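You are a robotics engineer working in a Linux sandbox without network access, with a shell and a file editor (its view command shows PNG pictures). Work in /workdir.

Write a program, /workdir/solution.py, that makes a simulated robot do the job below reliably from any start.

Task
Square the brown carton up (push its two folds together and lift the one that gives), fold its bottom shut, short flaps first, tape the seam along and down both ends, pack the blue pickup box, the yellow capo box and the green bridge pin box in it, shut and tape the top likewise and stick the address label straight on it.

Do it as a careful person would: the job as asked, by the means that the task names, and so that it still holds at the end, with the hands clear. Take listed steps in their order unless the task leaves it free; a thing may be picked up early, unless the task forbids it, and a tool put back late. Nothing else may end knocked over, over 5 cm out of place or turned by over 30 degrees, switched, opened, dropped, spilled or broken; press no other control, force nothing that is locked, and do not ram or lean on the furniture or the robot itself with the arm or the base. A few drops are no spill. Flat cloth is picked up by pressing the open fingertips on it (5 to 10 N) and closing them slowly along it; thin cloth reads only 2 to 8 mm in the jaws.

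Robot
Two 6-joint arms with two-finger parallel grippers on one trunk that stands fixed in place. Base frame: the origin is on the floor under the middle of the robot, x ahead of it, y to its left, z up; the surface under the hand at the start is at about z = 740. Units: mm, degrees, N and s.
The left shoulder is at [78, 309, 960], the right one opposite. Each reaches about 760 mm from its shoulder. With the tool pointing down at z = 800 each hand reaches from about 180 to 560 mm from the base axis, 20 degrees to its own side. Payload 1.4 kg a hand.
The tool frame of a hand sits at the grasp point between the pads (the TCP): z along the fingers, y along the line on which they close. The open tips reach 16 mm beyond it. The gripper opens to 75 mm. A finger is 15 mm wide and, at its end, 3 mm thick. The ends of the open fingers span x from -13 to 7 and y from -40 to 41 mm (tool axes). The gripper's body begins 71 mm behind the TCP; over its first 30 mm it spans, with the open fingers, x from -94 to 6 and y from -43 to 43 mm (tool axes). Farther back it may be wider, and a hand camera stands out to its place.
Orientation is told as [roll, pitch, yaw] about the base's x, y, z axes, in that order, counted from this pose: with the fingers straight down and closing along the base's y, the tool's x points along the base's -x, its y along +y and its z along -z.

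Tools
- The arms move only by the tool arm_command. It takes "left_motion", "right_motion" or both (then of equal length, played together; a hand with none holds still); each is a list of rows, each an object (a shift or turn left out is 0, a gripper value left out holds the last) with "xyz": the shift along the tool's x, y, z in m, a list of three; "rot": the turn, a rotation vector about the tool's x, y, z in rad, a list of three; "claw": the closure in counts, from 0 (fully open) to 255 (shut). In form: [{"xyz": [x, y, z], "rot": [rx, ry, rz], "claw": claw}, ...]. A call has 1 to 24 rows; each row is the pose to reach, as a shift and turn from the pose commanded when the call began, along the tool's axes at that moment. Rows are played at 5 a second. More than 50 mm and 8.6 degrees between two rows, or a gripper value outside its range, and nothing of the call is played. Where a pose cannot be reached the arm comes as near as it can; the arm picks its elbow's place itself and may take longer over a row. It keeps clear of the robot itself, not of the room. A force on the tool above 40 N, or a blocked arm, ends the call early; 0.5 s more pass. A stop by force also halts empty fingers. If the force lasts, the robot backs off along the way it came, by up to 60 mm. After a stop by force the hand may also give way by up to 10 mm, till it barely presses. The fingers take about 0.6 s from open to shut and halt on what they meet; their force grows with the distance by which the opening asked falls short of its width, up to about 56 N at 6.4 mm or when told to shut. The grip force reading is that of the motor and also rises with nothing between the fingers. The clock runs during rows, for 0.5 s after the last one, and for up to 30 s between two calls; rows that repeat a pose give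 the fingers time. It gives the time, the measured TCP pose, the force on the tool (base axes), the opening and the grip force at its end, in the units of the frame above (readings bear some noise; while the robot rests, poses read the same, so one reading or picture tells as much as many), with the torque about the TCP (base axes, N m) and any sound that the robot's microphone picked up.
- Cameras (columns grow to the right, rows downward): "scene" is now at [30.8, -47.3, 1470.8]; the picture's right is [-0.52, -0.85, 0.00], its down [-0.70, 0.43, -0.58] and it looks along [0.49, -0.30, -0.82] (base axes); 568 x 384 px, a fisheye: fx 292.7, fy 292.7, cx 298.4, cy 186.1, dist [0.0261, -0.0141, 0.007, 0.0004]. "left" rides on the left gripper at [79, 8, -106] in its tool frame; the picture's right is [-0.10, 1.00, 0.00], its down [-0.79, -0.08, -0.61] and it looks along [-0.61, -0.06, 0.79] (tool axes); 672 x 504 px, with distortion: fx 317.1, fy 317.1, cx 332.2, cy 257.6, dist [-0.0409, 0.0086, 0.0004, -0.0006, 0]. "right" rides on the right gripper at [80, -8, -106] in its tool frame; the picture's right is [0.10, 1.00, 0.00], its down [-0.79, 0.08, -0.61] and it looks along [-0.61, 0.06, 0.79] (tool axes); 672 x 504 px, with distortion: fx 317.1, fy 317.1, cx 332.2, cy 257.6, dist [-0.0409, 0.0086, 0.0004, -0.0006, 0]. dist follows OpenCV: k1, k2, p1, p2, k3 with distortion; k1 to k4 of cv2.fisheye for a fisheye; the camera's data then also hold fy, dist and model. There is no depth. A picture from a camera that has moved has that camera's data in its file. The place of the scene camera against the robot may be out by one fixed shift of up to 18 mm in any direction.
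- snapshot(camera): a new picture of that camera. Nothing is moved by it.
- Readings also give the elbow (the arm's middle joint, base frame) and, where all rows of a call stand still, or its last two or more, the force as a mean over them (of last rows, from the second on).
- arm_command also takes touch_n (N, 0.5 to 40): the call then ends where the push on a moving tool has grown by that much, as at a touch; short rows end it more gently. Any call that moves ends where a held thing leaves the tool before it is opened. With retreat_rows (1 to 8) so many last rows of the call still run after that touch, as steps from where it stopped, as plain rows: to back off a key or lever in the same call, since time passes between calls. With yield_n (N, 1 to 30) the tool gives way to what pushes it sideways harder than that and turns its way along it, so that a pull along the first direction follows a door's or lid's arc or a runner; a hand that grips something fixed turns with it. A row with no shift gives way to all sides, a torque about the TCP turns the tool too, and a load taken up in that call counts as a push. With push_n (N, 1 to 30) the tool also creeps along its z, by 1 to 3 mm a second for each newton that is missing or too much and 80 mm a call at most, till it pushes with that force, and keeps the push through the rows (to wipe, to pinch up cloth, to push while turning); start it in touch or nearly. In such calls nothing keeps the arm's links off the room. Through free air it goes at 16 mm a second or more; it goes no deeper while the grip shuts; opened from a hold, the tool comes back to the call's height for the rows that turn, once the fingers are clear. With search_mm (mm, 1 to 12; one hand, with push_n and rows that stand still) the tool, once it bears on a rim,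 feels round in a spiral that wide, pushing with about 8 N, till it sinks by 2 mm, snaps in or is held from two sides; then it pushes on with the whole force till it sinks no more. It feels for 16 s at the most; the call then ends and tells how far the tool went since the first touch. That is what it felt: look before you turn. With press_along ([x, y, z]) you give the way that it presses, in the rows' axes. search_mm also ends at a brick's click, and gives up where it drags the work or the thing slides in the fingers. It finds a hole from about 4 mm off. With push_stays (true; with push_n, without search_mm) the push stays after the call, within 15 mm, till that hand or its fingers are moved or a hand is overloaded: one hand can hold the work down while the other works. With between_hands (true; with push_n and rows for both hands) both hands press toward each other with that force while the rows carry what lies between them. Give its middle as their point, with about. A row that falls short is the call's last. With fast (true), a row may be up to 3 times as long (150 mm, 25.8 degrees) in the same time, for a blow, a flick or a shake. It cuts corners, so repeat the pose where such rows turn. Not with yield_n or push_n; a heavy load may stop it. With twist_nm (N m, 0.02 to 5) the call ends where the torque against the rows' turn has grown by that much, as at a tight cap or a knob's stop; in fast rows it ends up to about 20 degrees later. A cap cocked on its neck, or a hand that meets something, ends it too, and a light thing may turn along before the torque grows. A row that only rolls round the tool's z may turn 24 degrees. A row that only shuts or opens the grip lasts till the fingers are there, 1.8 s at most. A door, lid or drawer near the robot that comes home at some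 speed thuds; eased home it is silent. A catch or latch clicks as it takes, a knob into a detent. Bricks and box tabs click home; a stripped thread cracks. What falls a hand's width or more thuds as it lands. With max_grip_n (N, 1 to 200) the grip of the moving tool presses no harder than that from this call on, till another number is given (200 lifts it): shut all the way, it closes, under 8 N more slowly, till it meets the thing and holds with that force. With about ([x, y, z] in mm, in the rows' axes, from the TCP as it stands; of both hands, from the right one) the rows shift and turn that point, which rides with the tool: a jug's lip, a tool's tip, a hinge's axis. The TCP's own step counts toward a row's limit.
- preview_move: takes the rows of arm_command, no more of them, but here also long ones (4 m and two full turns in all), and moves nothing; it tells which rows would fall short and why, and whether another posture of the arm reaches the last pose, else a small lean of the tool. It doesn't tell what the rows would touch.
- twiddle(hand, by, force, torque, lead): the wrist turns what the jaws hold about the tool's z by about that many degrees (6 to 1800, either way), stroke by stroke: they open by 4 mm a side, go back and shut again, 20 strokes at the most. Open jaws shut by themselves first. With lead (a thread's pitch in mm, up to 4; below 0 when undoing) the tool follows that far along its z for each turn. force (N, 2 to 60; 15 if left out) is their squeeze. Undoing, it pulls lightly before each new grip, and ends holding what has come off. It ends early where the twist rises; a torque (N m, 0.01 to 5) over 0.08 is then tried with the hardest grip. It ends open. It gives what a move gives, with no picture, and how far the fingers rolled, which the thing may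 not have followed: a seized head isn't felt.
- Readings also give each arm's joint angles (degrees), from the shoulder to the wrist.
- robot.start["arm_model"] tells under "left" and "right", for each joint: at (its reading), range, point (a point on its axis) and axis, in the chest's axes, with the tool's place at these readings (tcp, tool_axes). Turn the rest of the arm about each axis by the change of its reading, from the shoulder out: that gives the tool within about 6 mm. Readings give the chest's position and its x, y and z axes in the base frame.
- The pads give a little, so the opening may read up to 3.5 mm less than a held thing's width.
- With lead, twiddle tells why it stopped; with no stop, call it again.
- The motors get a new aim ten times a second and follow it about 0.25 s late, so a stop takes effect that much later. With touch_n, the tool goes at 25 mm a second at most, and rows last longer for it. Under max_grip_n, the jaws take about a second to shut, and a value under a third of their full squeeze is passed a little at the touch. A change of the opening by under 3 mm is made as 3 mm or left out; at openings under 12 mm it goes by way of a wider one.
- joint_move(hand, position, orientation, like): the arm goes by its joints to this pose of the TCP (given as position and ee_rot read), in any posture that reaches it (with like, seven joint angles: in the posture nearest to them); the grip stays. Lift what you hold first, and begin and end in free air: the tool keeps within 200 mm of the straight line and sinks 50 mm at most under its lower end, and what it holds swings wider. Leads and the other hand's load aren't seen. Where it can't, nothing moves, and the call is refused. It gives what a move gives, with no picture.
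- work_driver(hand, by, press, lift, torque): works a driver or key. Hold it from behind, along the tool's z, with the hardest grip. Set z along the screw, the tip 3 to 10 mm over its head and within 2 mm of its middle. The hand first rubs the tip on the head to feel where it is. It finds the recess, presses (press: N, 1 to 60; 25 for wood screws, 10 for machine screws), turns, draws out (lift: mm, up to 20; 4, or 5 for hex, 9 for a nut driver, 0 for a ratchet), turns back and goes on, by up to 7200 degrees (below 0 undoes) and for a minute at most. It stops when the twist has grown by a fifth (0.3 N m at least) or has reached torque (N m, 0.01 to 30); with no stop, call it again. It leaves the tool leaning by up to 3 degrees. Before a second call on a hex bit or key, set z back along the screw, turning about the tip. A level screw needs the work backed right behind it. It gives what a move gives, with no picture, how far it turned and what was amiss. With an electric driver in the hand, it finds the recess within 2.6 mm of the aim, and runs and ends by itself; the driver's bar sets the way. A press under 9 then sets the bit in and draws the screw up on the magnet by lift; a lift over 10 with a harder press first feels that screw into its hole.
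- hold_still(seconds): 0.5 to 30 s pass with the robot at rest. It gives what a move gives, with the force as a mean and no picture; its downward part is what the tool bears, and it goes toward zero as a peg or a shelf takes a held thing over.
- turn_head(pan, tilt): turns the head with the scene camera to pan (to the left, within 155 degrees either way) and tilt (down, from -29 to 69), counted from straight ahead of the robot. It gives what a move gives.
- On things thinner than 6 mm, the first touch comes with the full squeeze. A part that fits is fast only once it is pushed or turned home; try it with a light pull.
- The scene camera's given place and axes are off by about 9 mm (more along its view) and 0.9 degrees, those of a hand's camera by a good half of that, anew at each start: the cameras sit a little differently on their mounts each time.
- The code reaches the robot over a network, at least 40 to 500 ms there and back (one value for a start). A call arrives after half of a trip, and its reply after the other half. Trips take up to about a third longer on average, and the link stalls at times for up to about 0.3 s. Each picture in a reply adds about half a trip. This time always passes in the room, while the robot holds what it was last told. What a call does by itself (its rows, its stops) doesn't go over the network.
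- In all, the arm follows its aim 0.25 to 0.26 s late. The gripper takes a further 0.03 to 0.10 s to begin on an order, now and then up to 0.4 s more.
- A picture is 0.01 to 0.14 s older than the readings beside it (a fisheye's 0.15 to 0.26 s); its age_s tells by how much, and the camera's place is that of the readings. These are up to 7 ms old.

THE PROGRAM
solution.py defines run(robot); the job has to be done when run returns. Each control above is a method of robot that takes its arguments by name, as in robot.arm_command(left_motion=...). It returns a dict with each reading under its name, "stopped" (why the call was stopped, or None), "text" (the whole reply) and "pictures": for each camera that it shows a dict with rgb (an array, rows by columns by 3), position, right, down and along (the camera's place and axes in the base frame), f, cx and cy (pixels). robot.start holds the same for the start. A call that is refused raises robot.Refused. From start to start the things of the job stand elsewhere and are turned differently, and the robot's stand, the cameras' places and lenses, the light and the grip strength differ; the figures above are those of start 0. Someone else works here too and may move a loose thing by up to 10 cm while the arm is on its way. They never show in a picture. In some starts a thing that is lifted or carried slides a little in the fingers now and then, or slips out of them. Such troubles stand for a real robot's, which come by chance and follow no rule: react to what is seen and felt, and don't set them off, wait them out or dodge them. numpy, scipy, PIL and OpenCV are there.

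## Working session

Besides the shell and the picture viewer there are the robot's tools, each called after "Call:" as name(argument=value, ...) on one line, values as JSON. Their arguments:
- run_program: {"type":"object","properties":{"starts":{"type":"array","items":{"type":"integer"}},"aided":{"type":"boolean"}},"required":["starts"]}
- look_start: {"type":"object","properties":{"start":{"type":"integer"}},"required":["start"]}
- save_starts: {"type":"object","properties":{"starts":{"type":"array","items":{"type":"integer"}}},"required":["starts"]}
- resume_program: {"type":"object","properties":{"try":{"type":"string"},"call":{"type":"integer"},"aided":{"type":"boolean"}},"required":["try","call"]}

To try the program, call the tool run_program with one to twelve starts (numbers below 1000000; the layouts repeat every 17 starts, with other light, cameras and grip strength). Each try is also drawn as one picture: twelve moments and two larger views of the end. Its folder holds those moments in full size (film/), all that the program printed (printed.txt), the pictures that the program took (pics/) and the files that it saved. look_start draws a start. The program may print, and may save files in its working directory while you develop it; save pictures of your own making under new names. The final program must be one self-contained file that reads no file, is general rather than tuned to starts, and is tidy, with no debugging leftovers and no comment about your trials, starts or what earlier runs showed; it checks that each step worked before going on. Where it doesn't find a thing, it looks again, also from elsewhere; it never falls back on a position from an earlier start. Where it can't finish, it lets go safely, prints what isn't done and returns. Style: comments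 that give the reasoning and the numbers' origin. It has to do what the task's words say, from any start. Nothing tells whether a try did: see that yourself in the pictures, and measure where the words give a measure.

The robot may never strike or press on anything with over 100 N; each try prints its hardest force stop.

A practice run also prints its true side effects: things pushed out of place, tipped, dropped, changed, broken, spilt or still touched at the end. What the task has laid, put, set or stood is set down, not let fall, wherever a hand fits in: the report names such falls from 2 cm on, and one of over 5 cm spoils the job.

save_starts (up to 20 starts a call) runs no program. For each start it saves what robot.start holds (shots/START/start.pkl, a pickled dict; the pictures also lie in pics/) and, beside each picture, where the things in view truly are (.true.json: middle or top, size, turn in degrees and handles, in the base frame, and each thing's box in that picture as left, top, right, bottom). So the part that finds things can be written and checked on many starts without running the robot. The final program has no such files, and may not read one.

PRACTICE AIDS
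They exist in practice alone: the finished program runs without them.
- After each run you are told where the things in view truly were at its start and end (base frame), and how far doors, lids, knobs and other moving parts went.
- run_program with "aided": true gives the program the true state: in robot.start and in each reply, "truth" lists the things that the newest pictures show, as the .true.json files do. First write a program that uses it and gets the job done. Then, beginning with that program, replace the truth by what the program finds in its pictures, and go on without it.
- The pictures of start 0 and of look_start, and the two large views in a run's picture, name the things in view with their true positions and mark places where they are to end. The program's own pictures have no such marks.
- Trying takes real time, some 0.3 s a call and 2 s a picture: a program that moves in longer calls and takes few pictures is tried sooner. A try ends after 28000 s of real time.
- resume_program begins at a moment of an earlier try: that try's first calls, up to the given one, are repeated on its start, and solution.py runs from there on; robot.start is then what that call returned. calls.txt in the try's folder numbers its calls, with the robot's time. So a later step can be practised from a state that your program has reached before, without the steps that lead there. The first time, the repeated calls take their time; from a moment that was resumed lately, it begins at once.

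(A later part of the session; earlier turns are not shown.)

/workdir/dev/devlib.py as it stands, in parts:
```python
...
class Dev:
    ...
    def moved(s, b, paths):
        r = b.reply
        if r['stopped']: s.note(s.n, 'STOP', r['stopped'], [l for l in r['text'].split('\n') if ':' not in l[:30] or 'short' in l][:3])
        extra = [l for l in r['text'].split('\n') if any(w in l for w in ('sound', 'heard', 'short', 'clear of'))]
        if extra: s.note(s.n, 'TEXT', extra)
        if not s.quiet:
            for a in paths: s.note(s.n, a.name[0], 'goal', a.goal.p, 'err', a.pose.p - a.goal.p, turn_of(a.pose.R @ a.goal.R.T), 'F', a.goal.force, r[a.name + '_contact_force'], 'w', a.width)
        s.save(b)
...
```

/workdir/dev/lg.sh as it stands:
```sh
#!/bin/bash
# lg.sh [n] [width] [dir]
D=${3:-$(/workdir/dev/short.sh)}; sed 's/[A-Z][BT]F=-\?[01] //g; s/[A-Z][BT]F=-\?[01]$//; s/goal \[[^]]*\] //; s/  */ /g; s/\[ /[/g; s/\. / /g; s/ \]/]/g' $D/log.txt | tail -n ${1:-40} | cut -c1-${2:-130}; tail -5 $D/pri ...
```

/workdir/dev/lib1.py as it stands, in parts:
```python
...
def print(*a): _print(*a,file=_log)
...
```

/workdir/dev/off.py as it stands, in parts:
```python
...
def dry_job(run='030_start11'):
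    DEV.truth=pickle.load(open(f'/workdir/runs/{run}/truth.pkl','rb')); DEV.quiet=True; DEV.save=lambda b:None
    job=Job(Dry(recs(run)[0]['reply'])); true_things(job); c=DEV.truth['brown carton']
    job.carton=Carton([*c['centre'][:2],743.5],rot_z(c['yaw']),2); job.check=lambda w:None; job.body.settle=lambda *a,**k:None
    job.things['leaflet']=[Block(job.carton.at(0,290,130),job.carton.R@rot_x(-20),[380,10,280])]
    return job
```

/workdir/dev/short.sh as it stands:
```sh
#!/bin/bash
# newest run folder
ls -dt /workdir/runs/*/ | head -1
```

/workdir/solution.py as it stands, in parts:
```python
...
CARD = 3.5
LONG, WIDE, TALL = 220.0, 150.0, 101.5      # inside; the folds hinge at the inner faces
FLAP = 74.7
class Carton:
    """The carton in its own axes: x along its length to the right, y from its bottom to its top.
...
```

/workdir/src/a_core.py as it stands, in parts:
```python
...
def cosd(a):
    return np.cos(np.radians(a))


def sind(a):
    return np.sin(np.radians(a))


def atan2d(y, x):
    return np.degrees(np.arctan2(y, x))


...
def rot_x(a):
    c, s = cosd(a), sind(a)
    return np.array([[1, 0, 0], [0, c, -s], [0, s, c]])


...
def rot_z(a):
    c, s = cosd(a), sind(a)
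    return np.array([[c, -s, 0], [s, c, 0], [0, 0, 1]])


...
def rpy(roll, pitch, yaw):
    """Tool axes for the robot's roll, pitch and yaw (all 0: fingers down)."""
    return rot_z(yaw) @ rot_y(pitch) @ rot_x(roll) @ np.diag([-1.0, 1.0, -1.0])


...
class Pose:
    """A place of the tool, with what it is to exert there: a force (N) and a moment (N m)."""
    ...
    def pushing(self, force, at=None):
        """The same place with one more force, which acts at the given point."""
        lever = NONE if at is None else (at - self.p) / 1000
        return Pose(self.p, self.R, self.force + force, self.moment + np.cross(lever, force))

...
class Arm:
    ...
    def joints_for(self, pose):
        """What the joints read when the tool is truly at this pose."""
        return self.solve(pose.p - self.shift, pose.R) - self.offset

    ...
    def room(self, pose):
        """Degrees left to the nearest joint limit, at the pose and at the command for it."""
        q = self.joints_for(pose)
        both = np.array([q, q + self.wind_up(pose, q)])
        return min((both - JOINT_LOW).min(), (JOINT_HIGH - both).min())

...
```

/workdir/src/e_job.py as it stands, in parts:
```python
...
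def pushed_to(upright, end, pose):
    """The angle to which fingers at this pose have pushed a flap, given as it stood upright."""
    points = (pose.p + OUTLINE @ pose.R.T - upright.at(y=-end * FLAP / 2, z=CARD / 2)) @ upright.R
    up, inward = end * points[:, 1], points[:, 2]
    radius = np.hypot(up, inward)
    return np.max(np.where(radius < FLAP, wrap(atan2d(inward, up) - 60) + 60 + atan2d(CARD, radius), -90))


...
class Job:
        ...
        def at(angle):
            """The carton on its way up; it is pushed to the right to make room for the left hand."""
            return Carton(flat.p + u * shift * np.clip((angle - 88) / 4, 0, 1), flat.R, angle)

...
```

Call:
resume_program(try="057_start11", call=137, aided=true)

```text
start 11: the program ran to its end; ended at 233 s after 17 calls; force stops 0; side effects: none; picture: runs/058_start11/film.png
truly, at the start (base frame, mm): brown carton middle [386.0, -157.0, 742.0], turned -86.0 degrees; blue pickup box middle [261.0, 81.0, 758.0], turned 111.0 degrees; brown carton inside top [342.0, -160.0, 818.0], turned -86.0 degrees; yellow capo box middle [411.0, 72.0, 754.0], turned 136.0 degrees; green bridge pin box middle [453.0, 190.0, 753.0], turned 128.0 degrees; address label middle [584.0, 97.0, 815.0], turned -85.0 degrees; knurled brass nut middle [256.0, 400.0, 756.0], turned -90.0 degrees; chrome dome knob middle [310.0, 410.0, 749.0], turned -90.0 degrees; knurled brass nut middle [256.0, 350.0, 756.0], turned -90.0 degrees; new potentiometer middle [363.0, 417.0, 758.0], turned -90.0 degrees; chrome dome knob middle [310.0, 350.0, 749.0], turned -90.0 degrees; nut rail middle [256.0, 350.0, 747.0], turned -90.0 degrees; brown carton left bottom flap middle [299.0, -128.0, 748.0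], turned to 0.0 degrees (shut 90.0, open 0.0); brown carton front bottom flap middle [298.0, -163.0, 742.0], turned to 0.0 degrees (shut 90.0, open 0.0); new potentiometer middle [363.0, 349.0, 758.0], turned -90.0 degrees; knurled brass nut middle [256.0, 300.0, 756.0], turned -90.0 degrees
truly, at the end (base frame, mm): brown carton middle [369.0, -179.0, 866.0], turned -91.0 degrees; blue pickup box middle [261.0, 81.0, 758.0], turned 111.0 degrees; brown carton inside top [446.0, -180.0, 911.0], turned -91.0 degrees; yellow capo box middle [411.0, 72.0, 754.0], turned 136.0 degrees; green bridge pin box middle [453.0, 190.0, 753.0], turned 128.0 degrees; address label middle [584.0, 97.0, 815.0], turned -85.0 degrees; brown carton front bottom flap middle [397.0, -180.0, 943.0], turned to 46.5 degrees (shut 90.0, open 0.0); brown carton back bottom flap middle [492.0, -185.0, 940.0], turned to 53.1 degrees (shut 90.0, open 0.0); brown carton left bottom flap middle [446.0, -109.0, 915.0], turned to 88.0 degrees (shut 90.0, open 0.0); brown carton right bottom flap middle [445.0, -256.0, 914.0], turned to 88.3 degrees (shut 90.0, open 0.0); brown carton back wall middle [522.0, -185.0, 866.0], turned to 91.5 degrees (shut 90.0, open 0.0); brown carton left wall middle [447.0, -70.0, 866.0], turned to 88.5 degrees (shut 90.0, open 0.0); brown carton right wall middle [444.0, -294.0, 866.0], turned to 88.5 degrees (shut 90.0, open 0.0); brown carton front top flap middle [369.0, -179.0, 778.0], turned to 0.7 degrees (shut 90.0, open 0.0); brown carton back top flap middle [521.0, -185.0, 778.0], turned to 1.7 degrees (shut 90.0, open 0.0); brown carton left top flap middle [447.0, -71.0, 782.0], turned to 1.1 degrees (shut 90.0, open 0.0)
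truly, parts that move: brown carton left bottom flap turns from 90 (shut) to 0 (open) degrees: 0 at the start, 0 to 90 on the way, 88 at the end; brown carton front bottom flap turns from 90 (shut) to 0 (open) degrees: 0 at the start, -1.3 to 90.3 on the way, 46.5 at the end; brown carton right bottom flap turns from 90 (shut) to 0 (open) degrees: 77.5 at the start, 77.5 to 90 on the way, 88.3 at the end; brown carton left wall turns from 90 (shut) to 0 (open) degrees: 88 at the start, 87.9 to 92.4 on the way, 88.5 at the end; brown carton back bottom flap turns from 90 (shut) to 0 (open) degrees: -5.9 at the start, -5.9 to 90.3 on the way, 53.1 at the end; brown carton right wall turns from 90 (shut) to 0 (open) degrees: 88 at the start, 87.9 to 92.4 on the way, 88.5 at the end; brown carton back wall turns from 90 (shut) to 0 (open) degrees: 92 at the start, 87.6 to 92.1 on the way, 91.5 at the end; brown carton left top flap turns from 90 (shut) to 0 (open) degrees: 1.2 at the start, 1.1 to 1.2 on the way, 1.1 at the end
```

```bash
cd /workdir && dev/lg.sh 60 170 | sed 's/array//g; s/ v \[[^]]*\]//'
```

```text
 138 start mid [436.4 -185.7 866.1] u [2 -100 -0.] sq 90 low 0.6 FT2 RB90 BB90 LB90 
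choose fold the far flap 1.0 0.83 [40, 15, 0] 
choose fold the near flap 1.0 0.68 [40, 30, -75] 
choose brace the carton 1.0 0.52 [50, 45, 45] 
route left 0.0 21 [13 6.] 
 142 bend 4 2.1 -> 7 mid [436.4 -185.7 866.1] u [2 -100 0.] sq 90 low 0.6 FB4 FT2 RB90 BB90 LB90 
 (([-0 , 2.6, -4]), ([1.2, 0.6, -0.4])) (([-6 , -3.9, -1.9]), ([-1 , 1.1, -12.4]))
 144 bend 21 6.7 -> 25 mid [438.5 -185.5 866.1] u [1 -100 0.] sq 90 low 0.5 FB20 RB90 BB90 BT2 LB90 
 (([1.6, 4.2, -8.6]), ([3.8, 1.1, -1.3])) (([-5.1, -3.5, -2.1]), ([-3.3, 0.8, -12.1]))
 146 bend 39 8.1 -> 38 mid [440.9 -185.4 866] u [1 -100 -0.] sq 90 low 0.4 FB33 RB90 BB90 BT4 LB90 
 (([-5 , 3 , -7.8]), ([6.4, 0.4, -3.8])) (([-2.8, -3.5, -2]), ([-4.2, 0.6, -11.9]))
 148 bend 52 8.5 -> 52 mid [441.5 -185.4 866] u [1 -100 -0.] sq 90 low 0.4 FB46 FT-2 RB90 BB90 BT5 LB90 
 (([-10 , 0.8, -6.8]), ([5.6, 1.2, -5])) (([-2 , -3.4, -2]), ([-3.5, 0.6, -11.8]))
 150 bend 66 8.5 -> 74 mid [441.5 -185.4 866] u [1 -100 -0.] sq 90 low 0.4 FB70 FT-2 RB90 BB90 BT5 LB90 
 (([-11.2, -2.8, -11.4]), ([3.5, 2.6, -5.6])) (([-1.7, -3.5, -2]), ([-2.6, 0.6, -11.8]))
 152 bend 88 8.5 -> 99 mid [441.4 -185.4 866] u [1 -100 0.] sq 90 low 0.6 FB90 FT-2 RB90 BB90 BT5 LB90 
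 (([-17.3, -7.3, -5.1]), ([1.9, 2.2, -7.5])) (([-1.2, -3.8, -2.1]), ([-1 , 0.6, -11.7]))
 154 released mid [445.5 -182.2 866.2] u [-1 -100 -0.] sq 88 low 0.3 FB46 RB88 BB53 BT2 LB88 
```

```bash
cd /workdir
python - <<'E'
s=open('src/e_job.py').read()
s=s.replace("upright.at(y=-end * FLAP / 2, z=CARD / 2))","upright.at(y=-end * FLAP / 2))").replace("atan2d(CARD, radius), -90","atan2d(CARD / 2, radius), -90")
open('src/e_job.py','w').write(s)
open('src/d_gun.py','w').write('''

# ---------------------------------------------------------------- the tape gun
# Its axes: the origin in the middle of the roller, x from the handle toward the head, y toward the
# blade, z along the roller to the open side, which is up where it lies.

ROLLER = 12.0
ROLL, ROLL_RADIUS = np.array([-102.5, 60.3, 0]), 52.5
HANDLE = np.array([-211.0, 32, -5])
GUN_WEIGHT, GUN_MIDDLE = 4.2, np.array([-120.0, 45, 0])
GUN_BALLS = np.array([[*ROLL[:2] + 28 * np.array([cosd(a), sind(a)]), 0, 28] for a in range(0, 360, 45)] +
                     [[-x, 32, 0, 15] for x in (160, 190, 250, 285)] + [[-45, 22, z, 14] for z in (-16, 14)] +
                     [[0, 0, z, 9] for z in (-18, 16)])


def gun_in_tool(slant):
    """The gun's pose in the frame of the tool that holds it, the camera toward its head."""
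    R = (rot_z(180) @ rpy(0, slant, 0)).T
    return Pose(-R @ HANDLE, R)


def wielding(held, roller, R):
    """The tool's pose, bearing the gun's weight, for a pose of the gun."""
    tool = R @ held.R.T
    return Pose(roller - tool @ held.p, tool).pushing(GUN_WEIGHT * Z, roller + R @ GUN_MIDDLE)


def gun_axes(way, lean):
    """The gun upright on its way, the blade behind, the handle leaning ahead."""
    x, y = -sind(lean) * way - cosd(lean) * Z, -cosd(lean) * way + sind(lean) * Z
    return np.column_stack([x, y, np.cross(x, y)])


def on_seam(carton, s):
    """The roller's middle, and the way that it presses, s mm along the tape from the middle of the seam."""
    way = carton.R[:, 0] * np.sign(carton.R[1, 0])
    flat, arc = LONG / 2 + CARD, np.pi / 2 * ROLLER
    bend = np.sign(s) * np.clip(90 * (abs(s) - flat) / arc, 0, 90)
    out = cosd(bend) * Z + sind(bend) * way
    return carton.middle + np.clip(s, -flat, flat) * way + (TALL / 2 + CARD / 2 - max(0, abs(s) - flat - arc)) * Z + ROLLER * out, -out
''')
E
cat > tmp/g.py <<'E'
from off import *
job=dry_job(); R=job.right; L=job.left
c0=Carton([360,-193,866],rot_z(-91)@rot_x(-90),90)
steps=[(-182,12),(-135,15),(-113,20),(-40,25),(40,35),(113,50),(132,55),(187,55),(187,35)]
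for z in (865.5,794):
 for sl in (10,22,32):
  for yaw in (-105,-91,-75,-60):
    c=c0.moved(np.array([445,-182,z]),rot_z(yaw)@rot_x(-90)); way=-c.R[:,0]; out=[]
    for s,a in steps:
        p,n=on_seam(c,s); P=wielding(gun_in_tool(sl),p,gun_axes(way,a)).pushing(5*n,p); out.append(round(R.room(P)))
    print(z,sl,yaw,out,R.joints_for(P).round())
E
dev/py tmp/g.py
```

```text
865.5 10 -105 [38, 49, 44, 31, 20, 12, -35, 3, 9] [ 53.  41.  65.  11. 162.  -9.]
865.5 10 -91 [39, 49, 52, 47, 31, 19, 11, 11, 18] [ 58.  26.  92.  -9. 154. -19.]
865.5 10 -75 [44, 53, 53, 53, 46, 29, 20, 20, 29] [ 63.  10. 115. -21. 143. -25.]
865.5 10 -60 [47, 50, 57, 50, 48, 38, 29, 29, 41] [ 65.  -7. 132. -25. 131. -28.]
865.5 22 -105 [52, 52, 44, 31, 21, -49, -56, -52, -37] [207. 152. 209. 122. 212. 152.]
865.5 22 -91 [52, 63, 62, 45, 28, -32, -35, 5, 15] [ 57.  35.  65.  35. 154.   5.]
865.5 22 -75 [56, 66, 67, 64, 41, 23, 11, 11, 24] [ 62.  15.  97.  11. 146.  -9.]
865.5 22 -60 [53, 57, 69, 63, 55, 31, 18, 18, 34] [ 66.  -3. 118.   1. 136. -18.]
865.5 32 -105 [57, 46, 40, 26, -37, -60, -67, -64, -48] [216. 161. 218. 131. 221. 161.]
865.5 32 -91 [64, 53, 49, 44, 24, -44, -50, -46, -31] [203. 148. 205. 118. 208. 148.]
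865.5 32 -75 [66, 56, 54, 53, 39, 22, 9, 9, 23] [ 62.  23.  78.  39. 146.   5.]
865.5 32 -60 [60, 54, 54, 57, 51, 27, 13, 13, 30] [ 66.   4. 104.  23. 138.  -7.]
794 10 -105 [24, 34, 39, 31, 20, 12, 3, 3, 9] [ 53.  44.  76.  -3. 162.  -9.]
794 10 -91 [25, 34, 37, 44, 31, 19, 11, 11, 18] [ 58.  32. 100. -23. 154. -19.]
794 10 -75 [31, 38, 38, 38, 46, 29, 20, 20, 29] [ 63.  18. 123. -37. 143. -25.]
794 10 -60 [40, 45, 42, 35, 34, 38, 29, 29, 33] [ 65.   3. 142. -45. 131. -28.]
794 22 -105 [37, 47, 44, 31, 21, -44, -51, -49, 10] [ 52.  62.  31.  59. 160.  23.]
794 22 -91 [37, 47, 50, 45, 28, 16, 5, 5, 15] [ 57.  36.  79.  19. 154.   5.]
794 22 -75 [42, 50, 50, 51, 41, 23, 11, 11, 24] [ 62.  19. 108.  -4. 146.  -9.]
794 22 -60 [50, 56, 54, 47, 46, 31, 18, 18, 34] [ 66.   3. 130. -17. 136. -18.]
794 32 -105 [48, 53, 46, 35, 8, -55, -63, -61, -41] [211. 156. 213. 126. 216. 156.]
794 32 -91 [48, 58, 61, 45, 30, -38, -44, -41, 18] [ 56.  47.  54.  54. 151.  22.]
794 32 -75 [53, 61, 62, 61, 39, 22, 9, 9, 23] [ 62.  24.  93.  23. 146.   5.]
794 32 -60 [60, 63, 64, 58, 51, 27, 13, 13, 30] [ 66.   7. 117.   6. 138.  -7.]
```

```bash
cd /workdir; ls; wc -l src/*.py
```

```text
dev
pics
runs
shots
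solution.py
src
start0
tmp
  320 src/a_core.py
  213 src/b_view.py
  143 src/c_plan.py
   83 src/d_carton.py
   40 src/d_gun.py
  373 src/e_job.py
 1172 total
```

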